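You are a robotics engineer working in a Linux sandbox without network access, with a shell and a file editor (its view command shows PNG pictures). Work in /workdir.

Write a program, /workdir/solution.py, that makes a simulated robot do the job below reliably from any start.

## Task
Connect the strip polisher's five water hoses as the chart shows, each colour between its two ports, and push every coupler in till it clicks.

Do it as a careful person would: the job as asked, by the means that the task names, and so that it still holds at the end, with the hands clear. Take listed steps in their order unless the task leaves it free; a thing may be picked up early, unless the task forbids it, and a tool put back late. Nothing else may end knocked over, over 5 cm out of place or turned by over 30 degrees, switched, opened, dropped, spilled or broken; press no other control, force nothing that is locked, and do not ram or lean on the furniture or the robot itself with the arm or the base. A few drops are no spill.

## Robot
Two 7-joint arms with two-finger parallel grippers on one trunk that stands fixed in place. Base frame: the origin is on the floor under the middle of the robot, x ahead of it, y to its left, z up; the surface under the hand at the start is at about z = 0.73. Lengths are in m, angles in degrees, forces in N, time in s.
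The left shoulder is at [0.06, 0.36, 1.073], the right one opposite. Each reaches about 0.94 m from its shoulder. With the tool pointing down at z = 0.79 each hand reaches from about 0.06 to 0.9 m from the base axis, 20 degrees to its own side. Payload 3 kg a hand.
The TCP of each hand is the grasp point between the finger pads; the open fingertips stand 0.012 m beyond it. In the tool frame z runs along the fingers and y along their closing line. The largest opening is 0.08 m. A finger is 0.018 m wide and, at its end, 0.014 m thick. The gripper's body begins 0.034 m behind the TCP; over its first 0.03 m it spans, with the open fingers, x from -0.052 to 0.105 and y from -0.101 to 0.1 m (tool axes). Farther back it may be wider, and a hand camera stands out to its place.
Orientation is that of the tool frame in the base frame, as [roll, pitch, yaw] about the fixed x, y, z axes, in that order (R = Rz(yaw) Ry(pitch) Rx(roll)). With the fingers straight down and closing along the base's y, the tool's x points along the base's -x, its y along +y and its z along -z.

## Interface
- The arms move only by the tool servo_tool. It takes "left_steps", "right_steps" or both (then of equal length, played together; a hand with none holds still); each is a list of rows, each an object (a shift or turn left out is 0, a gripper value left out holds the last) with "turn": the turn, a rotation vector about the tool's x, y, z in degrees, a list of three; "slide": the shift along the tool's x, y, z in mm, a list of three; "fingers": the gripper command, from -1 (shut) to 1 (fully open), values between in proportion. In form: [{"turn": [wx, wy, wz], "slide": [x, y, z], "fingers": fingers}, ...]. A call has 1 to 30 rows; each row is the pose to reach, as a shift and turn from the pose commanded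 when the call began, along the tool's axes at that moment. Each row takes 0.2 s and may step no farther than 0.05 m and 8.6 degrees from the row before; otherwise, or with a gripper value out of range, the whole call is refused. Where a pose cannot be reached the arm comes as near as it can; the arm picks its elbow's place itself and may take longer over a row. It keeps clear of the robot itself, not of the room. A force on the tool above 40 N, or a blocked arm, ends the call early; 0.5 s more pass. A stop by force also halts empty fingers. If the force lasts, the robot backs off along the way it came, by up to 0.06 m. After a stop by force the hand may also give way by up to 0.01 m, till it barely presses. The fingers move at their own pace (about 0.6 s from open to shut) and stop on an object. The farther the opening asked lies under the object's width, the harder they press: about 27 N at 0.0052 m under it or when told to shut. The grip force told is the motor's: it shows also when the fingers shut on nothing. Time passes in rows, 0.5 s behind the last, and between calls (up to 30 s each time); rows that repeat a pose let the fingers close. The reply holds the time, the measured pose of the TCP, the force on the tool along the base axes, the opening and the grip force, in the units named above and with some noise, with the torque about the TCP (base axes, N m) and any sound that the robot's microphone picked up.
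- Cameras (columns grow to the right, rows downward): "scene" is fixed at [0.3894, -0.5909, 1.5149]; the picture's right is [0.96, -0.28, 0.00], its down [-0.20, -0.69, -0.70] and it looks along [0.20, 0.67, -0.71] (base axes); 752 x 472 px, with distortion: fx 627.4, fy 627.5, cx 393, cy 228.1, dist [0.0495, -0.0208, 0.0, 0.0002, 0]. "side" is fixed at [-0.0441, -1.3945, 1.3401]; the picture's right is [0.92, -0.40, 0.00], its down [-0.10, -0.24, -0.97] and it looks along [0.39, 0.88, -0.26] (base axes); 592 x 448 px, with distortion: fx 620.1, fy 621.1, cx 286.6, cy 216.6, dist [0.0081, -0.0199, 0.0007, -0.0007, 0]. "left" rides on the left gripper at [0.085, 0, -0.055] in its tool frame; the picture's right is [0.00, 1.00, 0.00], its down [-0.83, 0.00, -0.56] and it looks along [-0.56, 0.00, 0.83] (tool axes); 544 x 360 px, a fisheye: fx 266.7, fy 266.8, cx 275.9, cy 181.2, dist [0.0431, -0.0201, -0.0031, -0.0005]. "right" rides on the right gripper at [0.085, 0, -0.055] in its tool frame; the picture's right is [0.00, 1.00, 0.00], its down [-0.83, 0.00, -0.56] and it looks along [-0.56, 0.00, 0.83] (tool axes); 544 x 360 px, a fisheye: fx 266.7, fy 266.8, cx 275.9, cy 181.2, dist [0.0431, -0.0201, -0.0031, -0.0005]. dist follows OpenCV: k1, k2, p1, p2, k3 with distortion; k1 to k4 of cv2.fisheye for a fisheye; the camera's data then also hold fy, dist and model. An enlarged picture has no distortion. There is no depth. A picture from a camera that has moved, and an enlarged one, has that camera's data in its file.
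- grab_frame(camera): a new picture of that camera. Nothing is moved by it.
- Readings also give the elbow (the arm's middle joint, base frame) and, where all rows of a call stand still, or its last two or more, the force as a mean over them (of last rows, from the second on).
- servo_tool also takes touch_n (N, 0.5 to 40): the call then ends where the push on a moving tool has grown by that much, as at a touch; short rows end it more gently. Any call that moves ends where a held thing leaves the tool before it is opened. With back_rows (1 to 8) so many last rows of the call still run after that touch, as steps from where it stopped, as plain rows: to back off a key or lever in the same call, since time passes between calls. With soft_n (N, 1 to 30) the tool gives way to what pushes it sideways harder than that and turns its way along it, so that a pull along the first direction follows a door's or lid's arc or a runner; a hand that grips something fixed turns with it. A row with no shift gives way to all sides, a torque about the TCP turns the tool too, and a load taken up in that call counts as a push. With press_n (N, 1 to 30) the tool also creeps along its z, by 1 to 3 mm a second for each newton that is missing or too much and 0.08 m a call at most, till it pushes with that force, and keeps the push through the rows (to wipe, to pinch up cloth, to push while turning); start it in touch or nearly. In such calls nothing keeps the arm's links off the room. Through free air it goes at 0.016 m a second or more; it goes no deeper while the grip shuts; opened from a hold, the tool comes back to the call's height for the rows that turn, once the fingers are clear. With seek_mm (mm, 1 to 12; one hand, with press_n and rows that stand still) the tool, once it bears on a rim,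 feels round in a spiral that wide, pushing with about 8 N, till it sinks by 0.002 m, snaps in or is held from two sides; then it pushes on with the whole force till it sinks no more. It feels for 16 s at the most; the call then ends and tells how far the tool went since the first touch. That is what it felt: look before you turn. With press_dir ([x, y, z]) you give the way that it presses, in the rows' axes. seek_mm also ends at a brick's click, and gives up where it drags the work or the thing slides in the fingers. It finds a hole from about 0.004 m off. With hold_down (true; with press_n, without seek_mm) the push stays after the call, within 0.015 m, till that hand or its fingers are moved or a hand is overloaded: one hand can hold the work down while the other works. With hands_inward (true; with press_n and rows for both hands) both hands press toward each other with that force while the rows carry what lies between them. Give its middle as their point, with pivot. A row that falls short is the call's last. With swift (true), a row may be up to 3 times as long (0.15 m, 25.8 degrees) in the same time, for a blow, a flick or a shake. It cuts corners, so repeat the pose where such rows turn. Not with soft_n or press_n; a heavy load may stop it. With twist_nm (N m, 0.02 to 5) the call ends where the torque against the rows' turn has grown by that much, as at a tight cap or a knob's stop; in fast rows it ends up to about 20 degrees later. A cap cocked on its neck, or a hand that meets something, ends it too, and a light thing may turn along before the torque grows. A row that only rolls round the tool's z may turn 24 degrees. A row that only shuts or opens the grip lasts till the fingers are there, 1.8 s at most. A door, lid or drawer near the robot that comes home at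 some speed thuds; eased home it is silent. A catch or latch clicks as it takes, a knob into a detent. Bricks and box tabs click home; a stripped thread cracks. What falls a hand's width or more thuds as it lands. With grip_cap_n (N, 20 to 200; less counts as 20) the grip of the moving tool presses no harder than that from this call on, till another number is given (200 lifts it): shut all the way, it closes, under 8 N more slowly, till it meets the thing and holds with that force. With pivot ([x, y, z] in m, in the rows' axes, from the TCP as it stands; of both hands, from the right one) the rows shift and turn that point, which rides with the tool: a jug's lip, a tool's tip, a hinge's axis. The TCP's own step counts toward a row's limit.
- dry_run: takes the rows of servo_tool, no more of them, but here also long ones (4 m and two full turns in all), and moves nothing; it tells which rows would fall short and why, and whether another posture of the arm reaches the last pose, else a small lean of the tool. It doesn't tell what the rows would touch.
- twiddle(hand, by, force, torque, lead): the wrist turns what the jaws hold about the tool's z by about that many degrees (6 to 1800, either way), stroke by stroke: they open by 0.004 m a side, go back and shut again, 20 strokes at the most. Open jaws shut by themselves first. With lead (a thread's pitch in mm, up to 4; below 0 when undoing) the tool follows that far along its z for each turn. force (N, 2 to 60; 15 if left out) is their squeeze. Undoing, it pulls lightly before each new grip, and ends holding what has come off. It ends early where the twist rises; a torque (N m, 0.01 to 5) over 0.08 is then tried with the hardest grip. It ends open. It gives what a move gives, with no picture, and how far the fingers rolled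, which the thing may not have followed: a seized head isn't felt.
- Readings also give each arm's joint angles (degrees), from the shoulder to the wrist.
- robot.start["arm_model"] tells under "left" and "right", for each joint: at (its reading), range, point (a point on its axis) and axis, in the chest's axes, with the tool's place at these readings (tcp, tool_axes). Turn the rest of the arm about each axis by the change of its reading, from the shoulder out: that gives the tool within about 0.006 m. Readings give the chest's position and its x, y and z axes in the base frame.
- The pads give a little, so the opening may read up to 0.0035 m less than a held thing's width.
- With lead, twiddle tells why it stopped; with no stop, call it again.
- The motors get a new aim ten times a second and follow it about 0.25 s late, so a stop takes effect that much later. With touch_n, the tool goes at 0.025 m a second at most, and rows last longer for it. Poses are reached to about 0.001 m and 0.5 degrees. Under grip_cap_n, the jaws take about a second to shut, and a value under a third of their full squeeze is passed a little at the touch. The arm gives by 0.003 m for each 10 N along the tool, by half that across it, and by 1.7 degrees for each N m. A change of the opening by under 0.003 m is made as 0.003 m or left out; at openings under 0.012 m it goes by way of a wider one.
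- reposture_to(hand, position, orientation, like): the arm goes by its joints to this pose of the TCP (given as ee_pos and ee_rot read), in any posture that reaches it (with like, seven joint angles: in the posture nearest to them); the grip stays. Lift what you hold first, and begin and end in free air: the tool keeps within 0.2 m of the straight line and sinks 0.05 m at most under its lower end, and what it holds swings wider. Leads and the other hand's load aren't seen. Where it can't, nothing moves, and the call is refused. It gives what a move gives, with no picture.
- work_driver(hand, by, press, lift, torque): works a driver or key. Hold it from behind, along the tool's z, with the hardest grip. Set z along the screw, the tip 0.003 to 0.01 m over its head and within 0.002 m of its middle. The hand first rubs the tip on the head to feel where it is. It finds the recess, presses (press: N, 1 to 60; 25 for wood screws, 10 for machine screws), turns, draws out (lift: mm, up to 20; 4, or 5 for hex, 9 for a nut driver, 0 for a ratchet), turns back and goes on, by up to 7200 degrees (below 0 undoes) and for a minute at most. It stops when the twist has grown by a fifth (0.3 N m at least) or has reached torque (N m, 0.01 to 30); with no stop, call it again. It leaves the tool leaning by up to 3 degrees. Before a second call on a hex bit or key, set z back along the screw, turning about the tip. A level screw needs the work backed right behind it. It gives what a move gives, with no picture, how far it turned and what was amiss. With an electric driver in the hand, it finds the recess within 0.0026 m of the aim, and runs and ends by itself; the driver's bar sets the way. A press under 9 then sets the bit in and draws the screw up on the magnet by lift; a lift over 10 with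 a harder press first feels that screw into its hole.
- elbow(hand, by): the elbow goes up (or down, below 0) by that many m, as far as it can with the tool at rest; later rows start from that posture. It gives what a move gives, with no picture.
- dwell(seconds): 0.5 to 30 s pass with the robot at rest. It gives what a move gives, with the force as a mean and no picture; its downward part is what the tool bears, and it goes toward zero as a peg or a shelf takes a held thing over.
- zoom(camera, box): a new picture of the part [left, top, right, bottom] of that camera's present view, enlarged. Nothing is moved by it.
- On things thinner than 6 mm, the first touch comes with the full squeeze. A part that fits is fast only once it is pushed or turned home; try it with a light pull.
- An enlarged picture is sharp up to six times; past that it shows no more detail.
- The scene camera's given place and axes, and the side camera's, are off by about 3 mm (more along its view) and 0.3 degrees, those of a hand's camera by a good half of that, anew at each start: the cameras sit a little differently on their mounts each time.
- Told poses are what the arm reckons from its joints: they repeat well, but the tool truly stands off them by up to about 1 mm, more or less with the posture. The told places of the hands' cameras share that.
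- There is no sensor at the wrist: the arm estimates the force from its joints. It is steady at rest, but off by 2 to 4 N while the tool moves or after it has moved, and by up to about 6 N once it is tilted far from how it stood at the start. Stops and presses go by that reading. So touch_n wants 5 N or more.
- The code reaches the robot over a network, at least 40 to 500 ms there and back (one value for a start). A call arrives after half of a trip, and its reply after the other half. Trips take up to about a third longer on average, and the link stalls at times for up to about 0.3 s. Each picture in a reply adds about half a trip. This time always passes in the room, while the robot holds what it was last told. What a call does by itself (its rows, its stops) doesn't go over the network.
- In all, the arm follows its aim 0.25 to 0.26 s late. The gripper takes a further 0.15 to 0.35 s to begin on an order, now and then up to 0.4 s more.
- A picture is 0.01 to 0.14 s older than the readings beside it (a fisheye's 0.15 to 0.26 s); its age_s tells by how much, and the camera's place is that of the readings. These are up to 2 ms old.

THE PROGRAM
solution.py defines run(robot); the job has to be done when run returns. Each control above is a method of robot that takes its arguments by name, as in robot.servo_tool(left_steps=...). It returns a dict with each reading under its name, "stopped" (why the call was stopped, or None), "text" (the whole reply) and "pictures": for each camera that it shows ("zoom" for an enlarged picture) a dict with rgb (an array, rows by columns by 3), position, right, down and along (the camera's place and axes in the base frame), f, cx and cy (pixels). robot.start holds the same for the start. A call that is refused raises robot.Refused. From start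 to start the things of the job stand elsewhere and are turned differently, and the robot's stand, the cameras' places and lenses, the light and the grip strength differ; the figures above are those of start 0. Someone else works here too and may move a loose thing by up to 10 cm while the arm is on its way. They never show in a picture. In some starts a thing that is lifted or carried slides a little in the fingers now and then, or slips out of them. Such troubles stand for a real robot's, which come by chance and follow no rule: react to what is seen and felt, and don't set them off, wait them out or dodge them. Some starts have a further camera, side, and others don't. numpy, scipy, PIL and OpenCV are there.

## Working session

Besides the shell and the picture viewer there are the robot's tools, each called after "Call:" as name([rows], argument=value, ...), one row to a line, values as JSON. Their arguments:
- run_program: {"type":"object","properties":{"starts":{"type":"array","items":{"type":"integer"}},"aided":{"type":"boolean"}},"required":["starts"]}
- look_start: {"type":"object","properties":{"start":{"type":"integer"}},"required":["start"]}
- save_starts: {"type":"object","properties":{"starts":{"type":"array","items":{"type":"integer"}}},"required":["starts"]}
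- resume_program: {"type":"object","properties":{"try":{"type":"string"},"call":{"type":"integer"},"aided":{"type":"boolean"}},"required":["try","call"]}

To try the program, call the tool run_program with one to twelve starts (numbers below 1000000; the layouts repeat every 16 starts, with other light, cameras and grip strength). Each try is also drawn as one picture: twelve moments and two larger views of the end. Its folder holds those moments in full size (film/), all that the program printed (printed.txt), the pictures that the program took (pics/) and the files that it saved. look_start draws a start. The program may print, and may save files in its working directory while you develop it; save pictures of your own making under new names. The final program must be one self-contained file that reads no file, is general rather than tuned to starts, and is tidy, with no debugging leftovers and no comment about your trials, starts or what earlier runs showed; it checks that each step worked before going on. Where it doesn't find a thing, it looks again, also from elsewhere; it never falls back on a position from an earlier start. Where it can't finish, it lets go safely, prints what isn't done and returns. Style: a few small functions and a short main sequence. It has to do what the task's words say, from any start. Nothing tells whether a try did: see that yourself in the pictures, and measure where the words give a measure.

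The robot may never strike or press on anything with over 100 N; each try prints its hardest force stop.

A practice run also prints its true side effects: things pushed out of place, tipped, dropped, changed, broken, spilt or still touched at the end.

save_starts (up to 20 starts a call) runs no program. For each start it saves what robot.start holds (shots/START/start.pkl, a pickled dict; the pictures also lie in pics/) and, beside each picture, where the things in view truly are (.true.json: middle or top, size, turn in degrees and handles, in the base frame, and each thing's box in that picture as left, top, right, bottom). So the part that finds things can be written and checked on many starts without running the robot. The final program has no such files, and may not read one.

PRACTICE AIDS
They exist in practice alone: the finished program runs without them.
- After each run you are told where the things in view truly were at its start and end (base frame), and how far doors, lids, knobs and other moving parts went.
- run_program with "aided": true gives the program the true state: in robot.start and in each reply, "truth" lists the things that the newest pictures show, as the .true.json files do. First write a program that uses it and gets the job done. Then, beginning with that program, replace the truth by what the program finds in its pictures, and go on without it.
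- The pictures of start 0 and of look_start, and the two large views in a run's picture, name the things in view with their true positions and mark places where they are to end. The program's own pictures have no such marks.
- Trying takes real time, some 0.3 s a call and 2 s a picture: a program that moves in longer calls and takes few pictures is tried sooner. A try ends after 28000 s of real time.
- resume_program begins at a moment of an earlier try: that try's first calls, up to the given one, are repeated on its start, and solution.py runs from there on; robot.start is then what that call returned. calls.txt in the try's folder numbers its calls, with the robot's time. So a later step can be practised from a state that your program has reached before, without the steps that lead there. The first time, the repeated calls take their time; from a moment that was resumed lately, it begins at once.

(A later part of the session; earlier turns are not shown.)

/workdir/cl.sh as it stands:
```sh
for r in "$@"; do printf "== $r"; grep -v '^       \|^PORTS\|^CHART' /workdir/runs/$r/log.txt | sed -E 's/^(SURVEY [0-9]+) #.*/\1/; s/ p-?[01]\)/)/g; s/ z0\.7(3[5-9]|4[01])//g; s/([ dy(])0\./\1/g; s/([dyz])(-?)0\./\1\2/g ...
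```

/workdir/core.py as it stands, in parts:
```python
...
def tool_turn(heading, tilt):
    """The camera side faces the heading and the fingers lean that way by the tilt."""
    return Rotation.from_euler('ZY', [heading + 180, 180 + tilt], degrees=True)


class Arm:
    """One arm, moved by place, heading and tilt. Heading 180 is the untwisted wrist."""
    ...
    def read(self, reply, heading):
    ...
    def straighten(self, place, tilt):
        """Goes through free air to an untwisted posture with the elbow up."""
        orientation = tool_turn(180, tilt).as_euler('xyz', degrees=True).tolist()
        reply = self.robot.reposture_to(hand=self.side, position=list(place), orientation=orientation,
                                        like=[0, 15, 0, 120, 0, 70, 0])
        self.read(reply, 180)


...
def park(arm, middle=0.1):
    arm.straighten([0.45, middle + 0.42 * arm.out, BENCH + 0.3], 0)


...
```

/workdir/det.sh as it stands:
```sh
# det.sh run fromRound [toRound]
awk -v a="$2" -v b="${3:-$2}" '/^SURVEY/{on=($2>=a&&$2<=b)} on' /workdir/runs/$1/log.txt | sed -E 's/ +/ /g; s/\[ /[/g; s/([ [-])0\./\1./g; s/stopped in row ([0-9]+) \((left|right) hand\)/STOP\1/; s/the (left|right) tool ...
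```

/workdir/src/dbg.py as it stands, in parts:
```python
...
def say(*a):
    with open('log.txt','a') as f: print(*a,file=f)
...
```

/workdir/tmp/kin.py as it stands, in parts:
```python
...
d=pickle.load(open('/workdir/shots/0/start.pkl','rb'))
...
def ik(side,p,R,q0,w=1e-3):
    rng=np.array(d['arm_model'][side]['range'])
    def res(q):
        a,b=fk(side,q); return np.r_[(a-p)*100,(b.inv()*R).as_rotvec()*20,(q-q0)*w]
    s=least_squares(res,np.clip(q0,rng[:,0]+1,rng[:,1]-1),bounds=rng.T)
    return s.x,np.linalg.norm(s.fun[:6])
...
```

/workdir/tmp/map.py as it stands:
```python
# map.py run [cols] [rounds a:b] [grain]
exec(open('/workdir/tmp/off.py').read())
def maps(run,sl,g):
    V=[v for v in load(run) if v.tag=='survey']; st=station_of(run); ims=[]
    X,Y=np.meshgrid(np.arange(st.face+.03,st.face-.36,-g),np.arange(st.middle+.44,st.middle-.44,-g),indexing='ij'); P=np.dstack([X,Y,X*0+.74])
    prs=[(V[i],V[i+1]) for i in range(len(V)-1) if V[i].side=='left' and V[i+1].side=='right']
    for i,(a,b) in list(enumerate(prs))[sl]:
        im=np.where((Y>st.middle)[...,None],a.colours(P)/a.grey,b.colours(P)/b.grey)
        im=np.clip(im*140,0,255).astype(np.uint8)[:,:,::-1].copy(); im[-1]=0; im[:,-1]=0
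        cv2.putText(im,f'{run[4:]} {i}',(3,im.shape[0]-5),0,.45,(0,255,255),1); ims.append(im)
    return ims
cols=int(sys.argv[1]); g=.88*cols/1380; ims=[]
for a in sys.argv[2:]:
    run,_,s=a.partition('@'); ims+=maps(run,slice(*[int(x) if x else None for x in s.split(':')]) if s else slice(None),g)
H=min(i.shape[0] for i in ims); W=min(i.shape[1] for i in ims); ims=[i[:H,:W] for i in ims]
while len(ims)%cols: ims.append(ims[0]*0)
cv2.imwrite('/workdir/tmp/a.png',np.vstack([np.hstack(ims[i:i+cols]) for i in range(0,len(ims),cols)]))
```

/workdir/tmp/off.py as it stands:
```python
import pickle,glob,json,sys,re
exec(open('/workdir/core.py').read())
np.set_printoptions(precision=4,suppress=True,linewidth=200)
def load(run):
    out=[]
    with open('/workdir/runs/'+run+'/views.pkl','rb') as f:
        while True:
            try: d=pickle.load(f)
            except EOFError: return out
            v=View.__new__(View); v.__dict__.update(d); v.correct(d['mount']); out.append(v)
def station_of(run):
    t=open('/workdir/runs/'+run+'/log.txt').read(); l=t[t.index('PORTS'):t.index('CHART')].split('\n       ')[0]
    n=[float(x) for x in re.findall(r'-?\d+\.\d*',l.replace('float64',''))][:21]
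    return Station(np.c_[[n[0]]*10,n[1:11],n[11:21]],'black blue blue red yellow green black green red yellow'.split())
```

```bash
cd /workdir; sh cl.sh 014_start7 014_start4 014_start11;  python tmp/map.py 4 014_start7@0:24:1
```

```text
== 014_start7
0 ASIDE yel d073 y-109 h269 r-30 D 59,-28
1 red d130 y-196 h270 S10 OK1
2 yel d169 y-055 z744 h251 p-4 S5 OK1
3 ASIDE blk d182 y343 h91 COV50 Sno
4 ASIDE blk d182 y343 h91 COV55 D 38,8
5 ASIDE red d154 y317 h81 D 54,-20
6 ASIDE yel d095 y276 h72 r3 D 21,-28
7 blue d024 y393 h88 r-76 D 100,4
8 blue d122 y397 h98 S10 OK1
9 ASIDE yel d127 y264 h69 COV28 S14 D -15,-20
10 blue d143 y156 h273 COV32 HOSE d140 y261 h90 no S14 D -22,16
11 blue d144 y162 h276 COV33 D -24,-20
12 blue d143 y155 h270 S13 OK1
13 yel d144 y261 h78 S10 OK1
14 red d197 y301 h89 S11 OK1
15 blk d216 y350 z746 h97 p5 S5 OK1
16 ASIDE grn d179 y199 h259 D 41,8
17 blk d177 y016 h279 S11 PUSH False -31 10 23 n10
18 blk d212 y036 h271 S10 PUSH False -31 0 30 n10
19 blk d213 y058 h265 S11 PUSH False -31 2 30 n10
20 blk d212 y090 h265 S9 PUSH False -30 -3 31 n10
21 grn d232 y194 h267 S14 PUSH False -24 0 18 n10
22 blk d215 y127 h292 S11 PUSH False -32 1 34 n10
23 grn d008 y042 h270 r-93 COV46 ENDS no
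24 grn d009 y042 h270 r-92 COV46 
25 grn d008 y042 h270 r-93 COV48 
26 grn d144 y361 h135 COV234 Sno
27 grn d144 y362 h134 r9 COV217 ENDS no Sno
28 grn d132 y376 h122 r-4 COV258 
29 grn d132 y375 h122 r-4 COV258 
30 grn d011 y042 z743 h276 r-85 COV49 ENDS no
31 ASIDE grn d132 y376 h122 r-4 COV259 
32 ASIDE grn d133 y375 h122 r-4 COV257 D 75,0 SNAG d149 y374 z769
33 ASIDE grn d012 y043 h282 r-79 COV54 ENDS no
34 blk d204 y179 h303 S10 OK5
35 grn d012 y043 h283 r-77 COV123 END 1862.0 [0, 1, 2, 3, 4, 6, 8, 9]
== 014_start4
0 red d243 y-180 h260 S9 OK2
1 ASIDE grn d145 y-127 h265 r9 D 67,0
2 yel d090 y-142 h269 r-13 D 38,-44
3 yel d126 y-185 z748 h268 p5 S5 OK1
4 ASIDE red d147 y317 h83 D 41,-48
5 ASIDE yel d085 y281 h73 r-8 D 35,-32
6 blue d039 y372 h85 r-61 D 85,8
7 blue d123 y380 h91 S5 FORCE#213 FORCE#214 FORCE#215 FORCE#217 OK7
8 blue d157 y157 z742 h266 p-4 S5 OK1
9 yel d120 y253 h66 S8 OK1
10 red d187 y269 h82 S13 OK2
11 blk d220 y338 z734 h105 S11 OK1
12 blk d146 y-042 h268 s1.05 COV46 S11 D 66,20
13 ASIDE grn d184 y246 h105 D 40,-12
14
15 blk d158 y-029 h261 s1.09 COV29 S14 D 54,16
16 blk d161 y-026 h261 COV35 HOSE d148 y204 h90 no S14 D 42,72
17 grn d156 y-081 h267 r9 COV42 S14 D 52,0
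18 grn d207 y-079 h246 S8 OK1
19 ASIDE grn d184 y283 h111 D 36,-24
20 HAUL blk HOSE d156 y234 h100 D 14,46
21 grn d202 y275 h118 S11 OK2
22
23 blk d143 y033 h260 s1.06 COV42 HOSE d132 y186 h120 no Sno
24 blk d149 y034 z745 h251 p4 r4 COV51 D 67,28
25 blk d211 y056 h217 S7 OK2 SEAT out [] END 1409.4 [0, 1, 2, 3, 4, 5, 6, 7, 8, 9]
== 014_start11
0 ASIDE grn d152 y-003 h299 D 84,-44
1 ASIDE blue d059 y-033 h265 r-49 D 77,80
2 ASIDE yel d033 y-187 h268 r-70 D 95,0
3 red d131 y-087 h268 COV30 HOSE d130 y-032 h100 D 32,-3
4 red d157 y-091 h272 S9 OK2
5 yel d126 y-187 h260 S8 OK1
6 ASIDE red d111 y335 h78 D 45,-80
7 ASIDE yel d040 y272 h63 r-44 D 68,-28
8 blue d084 y297 h64 r-0 COV48 
9 blue d084 y297 h63 r-0 COV46 D 32,20
10 blue d117 y316 h68 S8 OK2
11 ASIDE red d169 y296 h73 COV86 S11 D 79,-40
12 blue d230 y198 h250 COV27 HOSE d210 y236 h240 D -22,34
13 ASIDE blk d152 y403 h75 D 40,20
14 blue d192 y185 h265 S6 OK1
15 yel d085 y255 h63 r1 D 31,-8
16 yel d116 y248 h63 S7 OK1
17 red d275 y259 h90 S13 OK1
18 blk d191 y424 h77 S10 OK1
19 blk d220 y003 h271 s1.06 Sno blk d220 y003 h271 s1.06 D -8,28
20 blk d211 y030 z734 h273 p2 S12 OK2
21 grn d241 y-005 h285 S9 OK2
22 grn d265 y215 h117 S7 OK1 SEAT out [] END 1338.8 [0, 1, 2, 3, 4, 5, 6, 7, 8, 9]
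```

View /workdir/tmp/a.png

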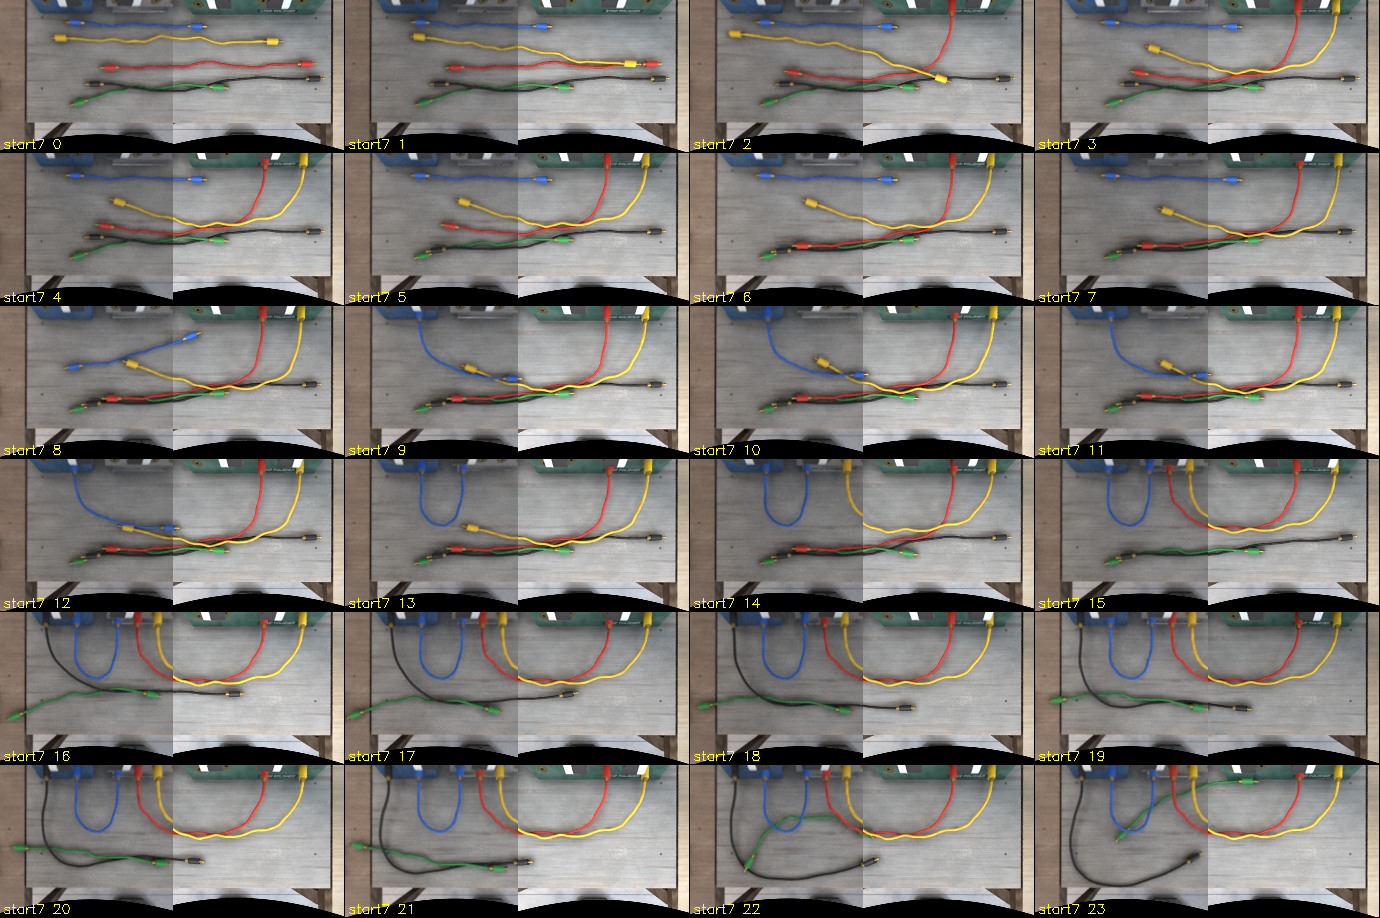

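```bash
cd /workdir; grep -A2 PORTS runs/014_start7/log.txt | head -3 | cut -c1-300; sh det.sh 014_start7 17 17 260 | sed -n '12,32p' | sed 's/stops so far.*//'; echo; sh det.sh 014_start7 21 21 260 | sed -n '14,34p'| sed 's/stops so far.*//'
```

```text
PORTS (np.float64(0.7779), array([ 0.452,  0.384,  0.294,  0.25 ,  0.207,  0.163,  0.067,  0.004, -0.081, -0.166]), array([0.782, 0.782, 0.782, 0.782, 0.782, 0.782, 0.772, 0.782, 0.782, 0.782]))
       l #19 36.2 [0.618 0.143 1.15 ] [180. -32.] err [-0.1 -0.8 -0.9] 0.1 -0.2 F [ 1.  -2.2 -0.3] w 0.08 q [-17  -9  39 126 -12  32  32] 
CHART ('black', 'blue', 'blue', 'red', 'yellow', 'green', 'black', 'green', 'red', 'yellow')
 l #459 894.8 [.605 .027 .8 ] [279. 36.] err [-.1 -1. .8] .0 .0 F [.1 -1.2 -.5] w .0152 q [16 37 14 113 68 22 63] touch_n 
 l #460 897.9 [.653 .067 .81 ] [280. 35.] err [-.1 .4 -.3] -.1 -.3 F [. -1.4 .4] w .0152 q [16 38 9 108 60 27 68] touch_n 
 l #461 900.6 [.703 .067 .81 ] [360. 35.] err [-11.4 .2 -.2] -17.8 .1 F [.3 -.3 -.8] w .0152 q [57 50 -27 101 91 5 118] touch_n left hand out of reach, approached as far as the arm can: row 9 (row 9: joint 7 at its end (1 is at the shoulder); short by .002 m a
 l #462 901.4 [.728 .067 .783] [360. 35.] err [-35.5 .7 26.1] -17.4 -.2 F [.6 -.4 -2.8] w .0152 q [57 50 -27 101 90 5 119] touch_n left hand out of reach, approached as far as the arm can: row 1 (row 1: joint 7 at its end (1 is at the shoulder); short by .014 
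 l #463 902.3 [.76 .067 .783] [343. 35.] err [-62.1 1.3 24. ] .0 .0 F [-.4 .2 -1.1] w .0152 q [56 51 -26 100 88 5 120] touch_n left hand out of reach, approached as far as the arm can: row 1 (row 1: joint 7 at its end (1 is at the shoulder); short by .03 m and
 l #464 914.9 [.698 .068 .807] [343. 35.] err [4.1 . .1] -.1 .7 F [.2 -1.4 -1.1] w .0152 q [56 51 -26 99 90 5 118] seek_mm press_n left hand out of reach, approached as far as the arm can: row 1 (row 1: joint 7 at its end (1 is at the shoulder); short by .0 m 
 rock [0, -5, 0] [.7309 .0679 .8072] [.8 .8 -.7] .0152 None
 rock [0, 5, 0] [.7313 .0684 .8074] [-.6 -2.2 -.9] .0152 None
 rock [0, 0, 4] [.7313 .0683 .8073] [-.5 -2.4 -.9] .0152 None
 rock [0, 0, -4] [.7467 .0693 .8066] [-25. 4.9 1.7] .0152 None
 l #469 937.3 [.747 .069 .807] [340. 37.] err [-.4 6.1 -2.1] -.1 .2 F [-8.2 -.4 -4.8] w .0152 q [53 57 -29 91 91 10 115] seek_mm press_n left hand out of reach, approached as far as the arm can: row 1 (row 1: joint 7 at its end (1 is at the shoulder); short by
 rock [0, -8, 0] [.7469 .0757 .805 ] [-24.7 1.3 .4] .0152 None
 rock [0, 8, 0] [.747 .0755 .8054] [-23.8 .4 -.2] .0152 None
 rock [0, 0, 4] [.747 .0755 .8053] [-21.7 -.4 -2.7] .0152 None
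 rock [0, 0, -4] [.7472 .0758 .8055] [-28.1 1.8 .3] .0152 None
 l #474 943.9 [.739 .076 .806] [339. 36.] err [7.3 .2 .8] .8 .5 F [-5. -2.7 -.8] w .0152 q [55 57 -31 92 90 11 118] 
 PUSH False -31 10 23 n10
 l #475 945.6 [.703 .076 .806] [340. 37.] err [1.8 .6 1. ] .3 .3 F [. -.3 .5] w .0152 q [56 52 -28 98 100 8 106] 
 l #476 948.3 [.653 .067 .81 ] [280. 37.] err [-.5 .6 . ] .1 -.1 F [-.3 -.9 -1.1] w .0152 q [50 43 -31 106 86 47 60] touch_n 
 l #477 952.7 [.566 .044 .783] [279. 37.] err [-.2 .2 -.5] -.2 .1 F [-.3 -.9 -1.8] w .0152 q [55 38 -27 118 96 41 50] touch_n 
 l #478 956.1 [.566 .044 .744] [279. 37.] err [1.1 -.5 2.2] .1 -.0 F [-2.4 -2.1 1.2] w .0152 q [54 44 -26 116 100 42 47] touch_n STOP13: the force on the tool changed by as much as was asked; the 

 l #621 1308.3 [.703 .004 .81 ] [360. 35.] err [-16.4 .1 .6] -26.6 -.1 F [1.1 -1.3 -.8] w .0152 q [58 51 -24 97 84 7 119] touch_n left hand out of reach, approached as far as the arm can: row 8 (row 8: joint 7 at its end (1 is at the shoulder); short by .003 m
 l #622 1309.1 [.728 .004 .796] [360. 35.] err [-40.6 -.2 14.5] -26.3 -.2 F [-.2 -1. -1.3] w .0152 q [64 54 -32 97 90 12 119] touch_n left hand out of reach, approached as far as the arm can: row 1 (row 1: joint 7 at its end (1 is at the shoulder); short by .0
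 l #623 1309.9 [.76 .004 .796] [334. 35.] err [-68.4 .1 13.8] .1 -.0 F [-2.2 -1.2 -.7] w .0152 q [64 55 -32 96 89 12 119] touch_n left hand out of reach, approached as far as the arm can: row 1 (row 1: joint 7 at its end (1 is at the shoulder); short by .033 m
 l #624 1322.6 [.691 .004 .81 ] [334. 35.] err [2.7 . -.1] .0 .5 F [.7 -2.3 -1.6] w .0152 q [64 55 -32 95 90 12 119] seek_mm press_n left hand out of reach, approached as far as the arm can: row 1 (row 1: joint 7 at its end (1 is at the shoulder); short by .0 
 rock [0, -5, 0] [.7269 .0041 .8091] [.6 -1.8 -2.8] .0152 None
 rock [0, 5, 0] [.7272 .0053 .8094] [-1. -1.7 -2. ] .0152 None
 rock [0, 0, 4] [.7272 .0052 .8094] [-1.2 -1.6 -2.1] .0152 None
 rock [0, 0, -4] [.7479 .0058 .8089] [-11.1 .7 .8] .0152 None
 l #629 1344.7 [.748 .006 .809] [331. 37.] err [.6 -.7 3.8] -.1 -.1 F [-6.4 1.3 -1.9] w .0152 q [59 61 -35 85 89 17 118] seek_mm press_n left hand out of reach, approached as far as the arm can: row 1 (row 1: joint 7 at its end (1 is at the shoulder); short by
 rock [0, -8, 0] [.7531 .0029 .8123] [-19.4 -1.5 -1. ] .0152 None
 rock [0, 8, 0] [.7532 .0028 .8126] [-19.9 -.5 -1.1] .0152 None
 rock [0, 0, 4] [.7532 .0028 .8126] [-19.7 -.7 -1.1] .0152 None
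 rock [0, 0, -4] [.7541 .0028 .8133] [-26.5 1.2 2.1] .0152 None
 l #634 1351.2 [.746 .003 .814] [330. 38.] err [7.3 .6 .2] .9 .9 F [-4.8 -.1 -1.3] w .0152 q [60 62 -36 84 91 17 117] 
 PUSH False -24 0 18 n10
 l #635 1353.2 [.703 .004 .814] [331. 38.] err [1.3 2. .8] .2 .2 F [-1.7 -1.9 -1.8] w .0152 q [62 56 -33 93 100 13 106] 
 l #636 1355.8 [.653 .004 .81 ] [280. 39.] err [.1 -1. . ] .1 -.2 F [-1.7 -.1 -.7] w .0152 q [56 48 -33 101 92 48 63] touch_n 
 l #637 1366.6 [.558 .234 .783] [267. 38.] err [.8 .1 .5] -.3 -.1 F [-.4 -2.8 -2.5] w .0152 q [46 38 -41 126 83 62 30] touch_n 
 l #638 1369.9 [.559 .234 .744] [267. 38.] err [-.3 -.3 7.1] .1 .0 F [.4 -.6 -2.6] w .0152 q [44 42 -38 124 86 62 28] touch_n STOP13: the force on the tool changed by as much as was asked; the 
 l #639 1371.1 [.558 .234 .751] [267. 38.] err [.1 .1 . ] -.1 .0 F [.5 -.5 -2. ] w .0261 q [44 42 -38 124 86 62 28] 
 l #640 1372.3 [.559 .25 .801] [267. 38.] err [-.1 1.1 .2] .0 -.2 F [-1. -1.5 -2. ] w .0261 q [45 35 -42 127 79 62 32] 
```

```bash
cd /workdir; sh det.sh 014_start4 7 7 280 | sed -n '16,32p' | sed 's/stops so far.*//'; sh det.sh 014_start7 8 8 280 | sed -n '16,21p'
```

```text
 l #210 452.8 [.66 .385 .786] [-. 35.] err [-15.5 -.1 -.1] -.0 -.1 F [1.4 .5 .5] w .0152 q [-23 38 15 112 -152 3 -42] touch_n STOP1: the force on the tool changed by as much as was asked; the c
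 l #211 458.2 [.644 .385 .786] [-. 35.] err [6.2 . 4.2] -.0 -.9 F [1.3 1. -1.3] w .0152 q [-21 38 13 110 -149 1 -44] seek_mm press_n STOP1: it sank and bears again, or is held from two sides; the comm went: [.0062, -.0003, .0042]
 rock [0, -5, 0] [.6526 .3848 .7895] [-25.8 3.3 2.4] .0152 None
 FORCE#213
 rock [0, 5, 0] [.6533 .385 .7898] [-2.1 2.6 -1.1] .0152 STOP5: the force on the tool passed its limit at 40 N (the readings are from after the stop); the commanded pose is now the measured one
 FORCE#214
 rock [0, 0, 4] [.6537 .3841 .7893] [-2.3 2.2 -1.3] .0152 STOP4: the force on the tool passed its limit at 40 N (the readings are from after the stop); the commanded pose is now the measured one
 FORCE#215
 rock [0, 0, -4] [.6543 .3848 .7891] [-1.9 2.3 .2] .0152 STOP4: the force on the tool passed its limit at 40 N (the readings are from after the stop); the commanded pose is now the measured one
 l #216 471.7 [.654 .385 .789] [1. 30.] err [-.3 .1 -.3] -.2 .6 F [-1.6 .8 -.6] w .0152 q [-11 39 2 107 -141 -6 -48] seek_mm press_n STOP1: it sank and bears again, or is held from two sides; the comm went: [-.0003, .0001, -.0003] 
 FORCE#217
 rock [0, -8, 0] [.6587 .3848 .7877] [-3.8 2. .9] .0152 STOP7: the force on the tool passed its limit at 40 N (the readings are from after the stop); the commanded pose is now the measured one
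 l #218 475.1 [.658 .385 .788] [. 31.] err [1.1 -.2 -.1] .0 .0 F [-2.9 1.7 .2] w .0152 q [-14 39 4 107 -140 -4 -50] 
 PUSH True -19 n7
 l #219 477.4 [.659 .385 .788] [. 31.] err [. . .] .0 .0 F [1.1 2. .2] w .0262 q [-14 39 5 107 -140 -4 -50] 
 l #220 478.8 [.646 .385 .839] [. 31.] err [-.5 -.1 .3] -.1 .0 F [1.8 1.1 .5] w .0262 q [-9 31 -2 111 -138 -9 -50] 
 l #221 480.0 [.645 .385 .91 ] [. 31.] err [.3 .8 -.5] .1 .0 F [1.5 2. -.7] w .0262 q [8 26 -21 110 -137 -19 -45] 
 l #228 433.2 [.76 .384 .791] [. 35.] err [-14.2 .2 -.9] .0 -.1 F [-1.1 .1 -2.5] w .0152 q [-3 50 -8 89 -123 -12 -60] touch_n STOP1: the force on the tool changed by as much as was asked; the c
 l #229 436.9 [.746 .384 .79 ] [. 35.] err [10.8 .5 -.8] -.3 .1 F [-3.2 -1.9 -.7] w .0152 q [0 52 -12 85 -121 -15 -60] seek_mm press_n STOP1: it sank and bears again, or is held from two sides; the comm went: [.0094, .0002, -.0007] heard: snap
 l #230 437.8 [.756 .385 .79 ] [-. 35.] err [1. .2 .1] .0 .0 F [-2. -1.1 -1.2] w .0152 q [0 52 -12 85 -121 -15 -60] 
 PUSH True -21 n1
 l #231 439.0 [.757 .385 .79 ] [-. 35.] err [.1 . .1] .0 .0 F [-.5 -1.5 -.2] w .0261 q [0 52 -12 85 -121 -15 -60] 
 l #232 440.2 [.743 .385 .84 ] [-. 35.] err [-.9 -1.1 -.3] -.1 .0 F [-.5 -1.7 1. ] w .0261 q [4 45 -17 91 -121 -18 -57] 
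```

```bash
cd /workdir; cat tmp/kin.py | head -30; python - <<'EOF'
import pickle,numpy as np,glob
np.set_printoptions(precision=3,suppress=True)
s=pickle.load(open(sorted(glob.glob('shots/*/start.pkl'))[0],'rb'))
m=s['arm_model']['left']
for j in (m['joints'] if 'joints' in m else m): print(j)
print({k:v for k,v in m.items() if k!='joints'})
EOF
for f in runs/*/log.txt; do echo $(echo $f | sed -E 's/.*start([0-9]+).*/\1/') $(grep -m1 PORTS $f | sed -E 's/.*float64\(([0-9.]{5}).*array\(\[ *([0-9.]+),.*array.*/\1 \2/'); done | sort -n | awk 'NF==3 && !s[$1]++' | tr '\n' ';'
```

```text
import numpy as np,pickle
from scipy.spatial.transform import Rotation as Rot
from scipy.optimize import least_squares
np.set_printoptions(precision=1,suppress=True,linewidth=200)
d=pickle.load(open('/workdir/shots/0/start.pkl','rb'))
def fk(side,q):
    m=d['arm_model'][side]; p=np.array(m['tcp']); R=Rot.from_matrix(np.array(m['tool_axes']).T)
    for i in range(6,-1,-1):
        r=Rot.from_rotvec(np.array(m['axis'][i])*(q[i]-m['at'][i]),degrees=True); o=np.array(m['point'][i])
        p=o+r.apply(p-o); R=r*R
    return p+[0,0,1.073],R
def hrot(h,t,roll=180): return Rot.from_euler('ZYZ',[h,180-t,roll],degrees=True)
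def ik(side,p,R,q0,w=1e-3):
    rng=np.array(d['arm_model'][side]['range'])
    def res(q):
        a,b=fk(side,q); return np.r_[(a-p)*100,(b.inv()*R).as_rotvec()*20,(q-q0)*w]
    s=least_squares(res,np.clip(q0,rng[:,0]+1,rng[:,1]-1),bounds=rng.T)
    return s.x,np.linalg.norm(s.fun[:6])
if __name__=='__main__':
    print(fk('left',[26.3, 40.9, -17.9, 104.5, -133.7, -4.0, -29.4])[0]*1000)
    for side,sg in (('left',1),('right',-1)):
      for x,y,z in ((.55,.4,.75),(.42,.25,.75),(.66,.45,.79),(.76,.54,.79),(.66,.16,.79),(.76,.38,.79)) if sg>0 else ((.55,-.15,.75),(.42,-.05,.75),(.66,-.2,.79),(.76,.16,.78),(.66,.0,.78)):
        for br in (1,-1):
            q=np.array([0,20,0,120,0,70,0.]); out=[]
            for h in range(180,-31,-15):
                q,e=ik(side,np.array([x,y,z]),hrot(br*h,35),q)
                if h in (180,90,45,0,-30): out.append(f'{br*h}:{q.round().astype(int)}{"" if e<.05 else "!!%.2f"%e}')
            print(side,x,y,' '.join(out))
at
range
point
axis
slides
tcp
tool_axes
{'at': [5.47, -27.15, 6.87, 145.11, 3.62, 61.91, 9.81], 'range': [[-164.0, 164.0], [-99.0, 99.0], [-164.0, 164.0], [6.0, 174.0], [-164.0, 164.0], [-33.0, 179.0], [-209.0, 119.0]], 'point': [[0.06, 0.36, 0.0], [0.06, 0.36, 0.0], [-0.0835, 0.3737, 0.2812], [-0.0119, 0.357, 0.3186], [0.3591, 0.287, 0.2104], [0.3591, 0.287, 0.2104], [0.4458, 0.2717, 0.1034]], 'axis': [[0.0, 0.0, -1.0], [0.0952, 0.9955, 0.0], [0.4542, -0.0435, -0.8898], [0.2005, 0.9782, 0.0546], [-0.869, 0.1519, 0.4708], [0.1716, 0.9852, -0.0011], [0.0002, 0.0011, 1.0]], 'slides': [False, False, False, False, False, False, False], 'tcp': [0.4458, 0.2716, 0.0034], 'tool_axes': [[-1.0, 0.0011, 0.0002], [0.0011, 1.0, -0.0011], [-0.0002, -0.0011, -1.0]]}
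0 0.679 0.453;1 0.726 0.455;2 0.727 0.455;3 0.677 0.554;4 0.677 0.453;5 0.677 0.552;6 0.677 0.454;7 0.777 0.452;9 0.728 0.455;11 0.677 0.454;14 0.727 0.454;
```

```bash
cd /workdir; cat > tmp/t9.py <<'EOF'
exec(open('/workdir/tmp/kin.py').read().split("if __name__")[0])
import json,glob
print(d['arm_model']['right']['range'])
def tt(h,t): return Rot.from_euler('ZY',[h+180,180+t],degrees=True)
def track(side,p,hs,t=35):
    q=np.array([0,20,0,120,0,70,0.])
    for h in hs: q,e=ik(side,np.array(p),tt(h,t),q)
    P=np.array(p)-.207*tt(h,t).apply([0,0,1])-[.06,.36 if side=='left' else -.36,1.073]
    return f'{q.round().astype(int)[3:]}{"" if e<.05 else "!!%.2f"%e} R{np.linalg.norm(P):.3f}'
for f in (.728,.778):
  for y in (.004,.067,.167,.235,.295):
    print(f,y,'R',track('right',[f-.018,y,.78],range(180,361,20)),'L',track('left',[f-.018,y,.78],range(180,361,20)))
for x,y in ((.6,0),(.6,.05),(.6,.1),(.55,.1),(.55,.15),(.5,.15),(.5,.2)): print(x,y,track('right',[x,y,.746],range(180,271,15)))
EOF
python tmp/t9.py; python - <<'EOF'
import json,glob
for s in range(16):
    fs=glob.glob(f'/workdir/shots/{s}/pics/*.true.json')+glob.glob(f'/workdir/shots/{s}/*.true.json'); out={}
    for f in fs:
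        T=json.load(open(f)); T=T['things'] if isinstance(T,dict) else T
        for t in T:
            if 'rail' in t['name']: out[t['name']]=t.get('centre')
    print(s,list(out.values()),end=';')
EOF
```

```text
[[-164.0, 164.0], [-99.0, 99.0], [-164.0, 164.0], [6.0, 174.0], [-164.0, 164.0], [-33.0, 179.0], [-209.0, 119.0]]
0.728 0.004 R [   6  -87   70 -132]!!10.01 R0.656 L [ 46 164 -33  53]!!0.87 R0.651
0.728 0.067 R [   6  -77   65 -128]!!7.13 R0.693 L [ 67 125 -30  75] R0.619
0.728 0.167 R [   6  -56   56 -122]!!1.88 R0.758 L [ 88 120 -15  84] R0.579
0.728 0.235 R [  27    0   42 -121]!!1.12 R0.807 L [ 94 128  -8  74] R0.560
0.728 0.295 R [  27    0   38 -119]!!4.90 R0.852 L [ 98 130  -4  68] R0.549
0.778 0.004 R [   6  -62   59 -136]!!6.73 R0.697 L [ 35 152 -33  53]!!3.04 R0.693
0.778 0.067 R [   6  -46   55 -131]!!3.90 R0.732 L [ 40 164 -33  43]!!1.11 R0.663
0.778 0.167 R [  27    0   40 -128]!!0.25 R0.794 L [ 90  90  -7 119]!!1.44 R0.625
0.778 0.235 R [  27    0   37 -124]!!4.17 R0.841 L [ 95  90   0 119]!!0.32 R0.607
0.778 0.295 R [  27    0   34 -122]!!7.90 R0.884 L [ 98  76 -10 115] R0.598
0.6 0 [ 75 -33  74 -32] R0.739
0.6 0.05 [  6 -65 107 -44]!!1.40 R0.772
0.6 0.1 [ 27  -1  94 -44]!!0.19 R0.807
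0.55 0.1 [  6 -61 108 -39]!!1.18 R0.774
0.55 0.15 [ 27   0  95 -39]!!0.62 R0.813
0.5 0.15 [  6 -35 108 -35]!!0.52 R0.783
0.5 0.2 [ 27   0  95 -34]!!1.45 R0.824
0 [];1 [];2 [];3 [];4 [];5 [];6 [];7 [];8 [];9 [];10 [];11 [];12 [];13 [];14 [];15 [];
```

```bash
cd /workdir; cat > src/exp5.py <<'EOF'

def dry(arm,way):
    rows=[]; last=np.r_[arm.place,arm.heading,arm.tilt]
    for w in way:
        w=np.array(w,float); n=int(abs(w[3]-last[3])/45)+1
        for i in range(1,n+1):
            g=last+(w-last)*i/n
            rows.append({'slide':(arm.turn.inv().apply(g[:3]-arm.place)*1000).tolist(),'turn':(arm.turn.inv()*tool_turn(*g[3:])).as_rotvec(degrees=True).tolist()})
        last=w
    return arm.robot.dry_run(**{arm.side+'_steps':rows})
def run(robot):
    arms=[Arm(robot,'left'),Arm(robot,'right')]; first=True
    for arm,idle in (arms,arms[::-1]):
        park(idle,.144); arm.straighten([.6,.144+.19*arm.out,.98],15)
        for f in (.728,.778):
            out=[]
            for y in (.004,.067,.104,.167,.235,.295,.395):
                g=[f-.18,y-.1,.746,270,35]
                r=dry(arm,[[*g[:2],.91,270,35],g,[f-.125,y,.81,280,35],[f-.075,y,.81,360,35],[f-.018,y,.78,360,35]])
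                if first: print({k:v for k,v in r.items() if k!='pictures'}); first=False
                out.append(f'{y}: '+r['text'][:150].replace('\n',' '))
            say(arm.side,f,*out,sep='\n') if 0 else [say(arm.side,f,o) for o in out]
    arm=arms[1]
    for x in (.5,.6,.65):
        for y in (-.05,0,.05,.1,.15,.2):
            r=dry(arm,[[x,y,.91,270,35],[x,y,.746,270,35]]); say('G',x,y,r['text'][:100].replace('\n',' '))
EOF
cat core.py src/dbg.py src/exp5.py > solution.py
```

```text
(no output)
```

Call:
run_program(starts=[15], aided=true)

```text
start 15: the program ran to its end; ended at 14 s after 50 calls; force stops 0; side effects: none; picture: runs/015_start15/film.png
truly, at the start (base frame, m): blue hose middle [0.746, 0.271, 0.734]; blue coupler middle [0.747, 0.428, 0.738], turned -4.0 degrees; blue coupler middle [0.755, 0.114, 0.738], turned 1.0 degrees; yellow hose middle [0.714, 0.164, 0.735]; yellow coupler middle [0.663, 0.431, 0.739], turned -73.0 degrees; yellow coupler middle [0.74, -0.107, 0.738], turned 4.0 degrees; red hose middle [0.674, 0.25, 0.734]; red coupler middle [0.617, 0.496, 0.738], turned 10.0 degrees; red coupler middle [0.698, 0.0, 0.738], turned -1.0 degrees; black hose middle [0.64, 0.258, 0.737]; black coupler middle [0.719, 0.528, 0.738], turned 160.0 degrees; black coupler middle [0.613, -0.017, 0.738], turned 10.0 degrees; green hose middle [0.604, 0.067, 0.736]; green coupler middle [0.608, 0.25, 0.738], turned 159.0 degrees; green coupler middle [0.599, -0.115, 0.738], turned 6.0 degrees
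truly, at the end (base frame, m): blue hose middle [0.746, 0.271, 0.734]; blue coupler middle [0.747, 0.428, 0.738], turned -4.0 degrees; blue coupler middle [0.755, 0.114, 0.738], turned 1.0 degrees; yellow hose middle [0.714, 0.164, 0.735]; yellow coupler middle [0.663, 0.431, 0.739], turned -73.0 degrees; yellow coupler middle [0.74, -0.107, 0.738], turned 4.0 degrees; red hose middle [0.674, 0.25, 0.734]; red coupler middle [0.617, 0.496, 0.738], turned 10.0 degrees; red coupler middle [0.698, 0.0, 0.738], turned -1.0 degrees; black hose middle [0.64, 0.258, 0.737]; black coupler middle [0.719, 0.528, 0.738], turned 160.0 degrees; black coupler middle [0.613, -0.017, 0.738], turned 10.0 degrees; green hose middle [0.604, 0.067, 0.736]; green coupler middle [0.608, 0.25, 0.738], turned 159.0 degrees; green coupler middle [0.599, -0.115, 0.738], turned 6.0 degrees; slotted rail middle [0.533, 0.77, 0.742], turned -89.0 degrees
 short': 'row 7 (row 7: joint 5, 6 at its end (1 is at the shoulder); short by 0.023 m and 0.0 degrees; another posture of the arm reaches the last pose)', 'truth': [{'name': 'blue hose', 'centre': [0.746, 0.271, 0.734], 'corners': [[0.746, 0.406, 0.738], [0.752, 0.136, 0.738], [0.752, 0.136, 0.738], [0.746, 0.406, 0.738]], 'top_z': 0.738}, {'name': 'blue coupler', 'centre': [0.747, 0.428, 0.738], 'size': [0.016, 0.016, 0.049], 'yaw': -4.0, 'tilt': 90, 'foot_top_z': [0.73, 0.746]}, {'name': 'blue coupler', 'centre': [0.755, 0.114, 0.738], 'size': [0.016, 0.016, 0.049], 'yaw': 1.0, 'tilt': 90, 'foot_top_z': [0.73, 0.746]}, {'name': 'yellow hose', 'centre': [0.714, 0.164, 0.735], 'corners': [[0.669, 0.41, 0.741], [0.738, -0.084, 0.738], [0.738, -0.084, 0.738], [0.669, 0.41, 0.741]], 'top_z': 0.741}, {'name': 'yellow coupler', 'centre': [0.663, 0.431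, 0.739], 'size': [0.016, 0.016, 0.049], 'yaw': -73.0, 'tilt': 85, 'foot_top_z': [0.729, 0.749]}, {'name': 'yellow coupler', 'centre': [0.74, -0.107, 0.738], 'size': [0.016, 0.016, 0.049], 'yaw': 4.0, 'tilt': 90, 'foot_top_z': [0.73, 0.746]}, {'name': 'red hose', 'centre': [0.674, 0.25, 0.734], 'corners': [[0.622, 0.474, 0.738], [0.699, 0.023, 0.738], [0.699, 0.023, 0.738], [0.622, 0.474, 0.738]], 'top_z': 0.738}, {'name': 'red coupler', 'centre': [0.617, 0.496, 0.738], 'size': [0.016, 0.016, 0.049], 'yaw': 10.0, 'tilt': 90, 'foot_top_z': [0.73, 0.746]}, {'name': 'red coupler', 'centre': [0.698, 0.0, 0.738], 'size': [0.016, 0.016, 0.049], 'yaw': -1.0, 'tilt': 90, 'foot_top_z': [0.73, 0.746]}, {'name': 'black hose', 'centre': [0.64, 0.258, 0.737], 'corners': [[0.61, 0.005, 0.738], [0.61, 0.005, 0.738], [0.712, 0.507, 0.738], [0.712, 0.507, 0.738]], 'top_z': 0.742}, {'name': 'black coupler', 'centre': [0.719, 0.528, 0.738], 'size': [0.016, 0.016, 0.049], 'yaw': 160.0, 'tilt': 90, 'foot_top_z': [0.73, 0.746]}, {'name': 'black coupler', 'centre': [0.613, -0.017, 0.738], 'size': [0.016, 0.016, 0.049], 'yaw': 10.0, 'tilt': 90, 'foot_top_z': [0.729, 0.747]}, {'name': 'green hose', 'centre': [0.604, 0.067, 0.736], 'corners': [[0.599, -0.092, 0.738], [0.599, -0.092, 0.738], [0.608, 0.227, 0.738], [0.608, 0.227, 0.738]], 'top_z': 0.739}, {'name': 'green coupler', 'centre': [0.608, 0.25, 0.738], 'size': [0.016, 0.016, 0.049], 'yaw': 159.0, 'tilt': 90, 'foot_top_z': [0.73, 0.746]}, {'name': 'green coupler', 'centre': [0.599, -0.115, 0.738], 'size': [0.016, 0.016, 0.049], 'yaw': 6.0, 'tilt': 90, 'foot_top_z': [0.73, 0.746]}]}
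```

```bash
cd /workdir; cut -c1-150 runs/015_start15/log.txt | sed -E 's/nothing (was )?moved//'
```

```text
left 0.728 0.004: left hand would fall short: row 7 (row 7: joint 5, 6 at its end (1 is at the shoulder); short by 0.023 m and 0.0 degrees; another po
left 0.728 0.067: every row is in reach
left 0.728 0.104: every row is in reach
left 0.728 0.167: every row is in reach
left 0.728 0.235: every row is in reach
left 0.728 0.295: every row is in reach
left 0.728 0.395: every row is in reach
left 0.778 0.004: left hand would fall short: row 6, 7 (row 6: joint 7 at its end (1 is at the shoulder); short by 0.016 m and 24.0 degrees; another p
left 0.778 0.067: left hand would fall short: row 6, 7 (row 6: joint 7 at its end (1 is at the shoulder); short by 0.011 m and 17.0 degrees; another p
left 0.778 0.104: left hand would fall short: row 7 (row 7: joint 6 at its end (1 is at the shoulder); short by 0.005 m and 0.0 degrees; another postu
left 0.778 0.167: every row is in reach
left 0.778 0.235: every row is in reach
left 0.778 0.295: every row is in reach
left 0.778 0.395: every row is in reach
right 0.728 0.004: every row is in reach
right 0.728 0.067: every row is in reach
right 0.728 0.104: every row is in reach
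right 0.728 0.167: right hand would fall short: row 4, 5 (row 4: the arm is stretched; short by 0.045 m and 3.0 degrees; another posture of the arm re
right 0.728 0.235: right hand would fall short: row 4, 5, 6, 7 (row 4: the arm is stretched; short by 0.125 m and 10.0 degrees; no clear posture reach
right 0.728 0.295: right hand would fall short: row 2, 3, 4, 5, 6, 7 (row 2: the arm is stretched; short by 0.074 m and 26.0 degrees; no clear posture
right 0.728 0.395: right hand would fall short: row 2, 3, 4, 5, 6, 7 (row 2: the arm is stretched; short by 0.177 m and 46.0 degrees; no clear posture
right 0.778 0.004: every row is in reach
right 0.778 0.067: every row is in reach
right 0.778 0.104: right hand would fall short: row 4, 5 (row 4: the arm is stretched; short by 0.025 m and 2.0 degrees; another posture of the arm re
right 0.778 0.167: right hand would fall short: row 4, 5, 7 (row 4: the arm is stretched; short by 0.095 m and 8.0 degrees; no clear posture reaches t
right 0.778 0.235: right hand would fall short: row 2, 3, 4, 5, 6, 7 (row 2: the arm is stretched; short by 0.045 m and 21.0 degrees; no clear posture
right 0.778 0.295: right hand would fall short: row 2, 3, 4, 5, 6, 7 (row 2: the arm is stretched; short by 0.108 m and 39.0 degrees; no clear posture
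right 0.778 0.395: right hand would fall short: row 1, 2, 3, 4, 5, 6, 7 (row 1: the arm is stretched; short by 0.023 m and 6.0 degrees; no clear postu
G 0.5 -0.05 every row is in reach
G 0.5 0 every row is in reach
G 0.5 0.05 every row is in reach
G 0.5 0.1 every row is in reach
G 0.5 0.15 every row is in reach
G 0.5 0.2 right hand would fall short: row 2, 3 (row 2: the arm is stretched; short by 0.035 m and 12.0 degree
G 0.6 -0.05 every row is in reach
G 0.6 0 every row is in reach
G 0.6 0.05 every row is in reach
G 0.6 0.1 every row is in reach
G 0.6 0.15 right hand would fall short: row 2, 3 (row 2: the arm is stretched; short by 0.065 m and 28.0 degree
G 0.6 0.2 right hand would fall short: row 2, 3 (row 2: the arm is stretched; short by 0.113 m and 40.0 degree
G 0.65 -0.05 every row is in reach
G 0.65 0 every row is in reach
G 0.65 0.05 every row is in reach
G 0.65 0.1 right hand would fall short: row 2, 3 (row 2: the arm is stretched; short by 0.057 m and 31.0 degree
G 0.65 0.15 right hand would fall short: row 2, 3 (row 2: the arm is stretched; short by 0.099 m and 42.0 degree
G 0.65 0.2 right hand would fall short: row 1, 2, 3 (row 1: the arm is stretched; short by 0.009 m and 3.0 degr
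```

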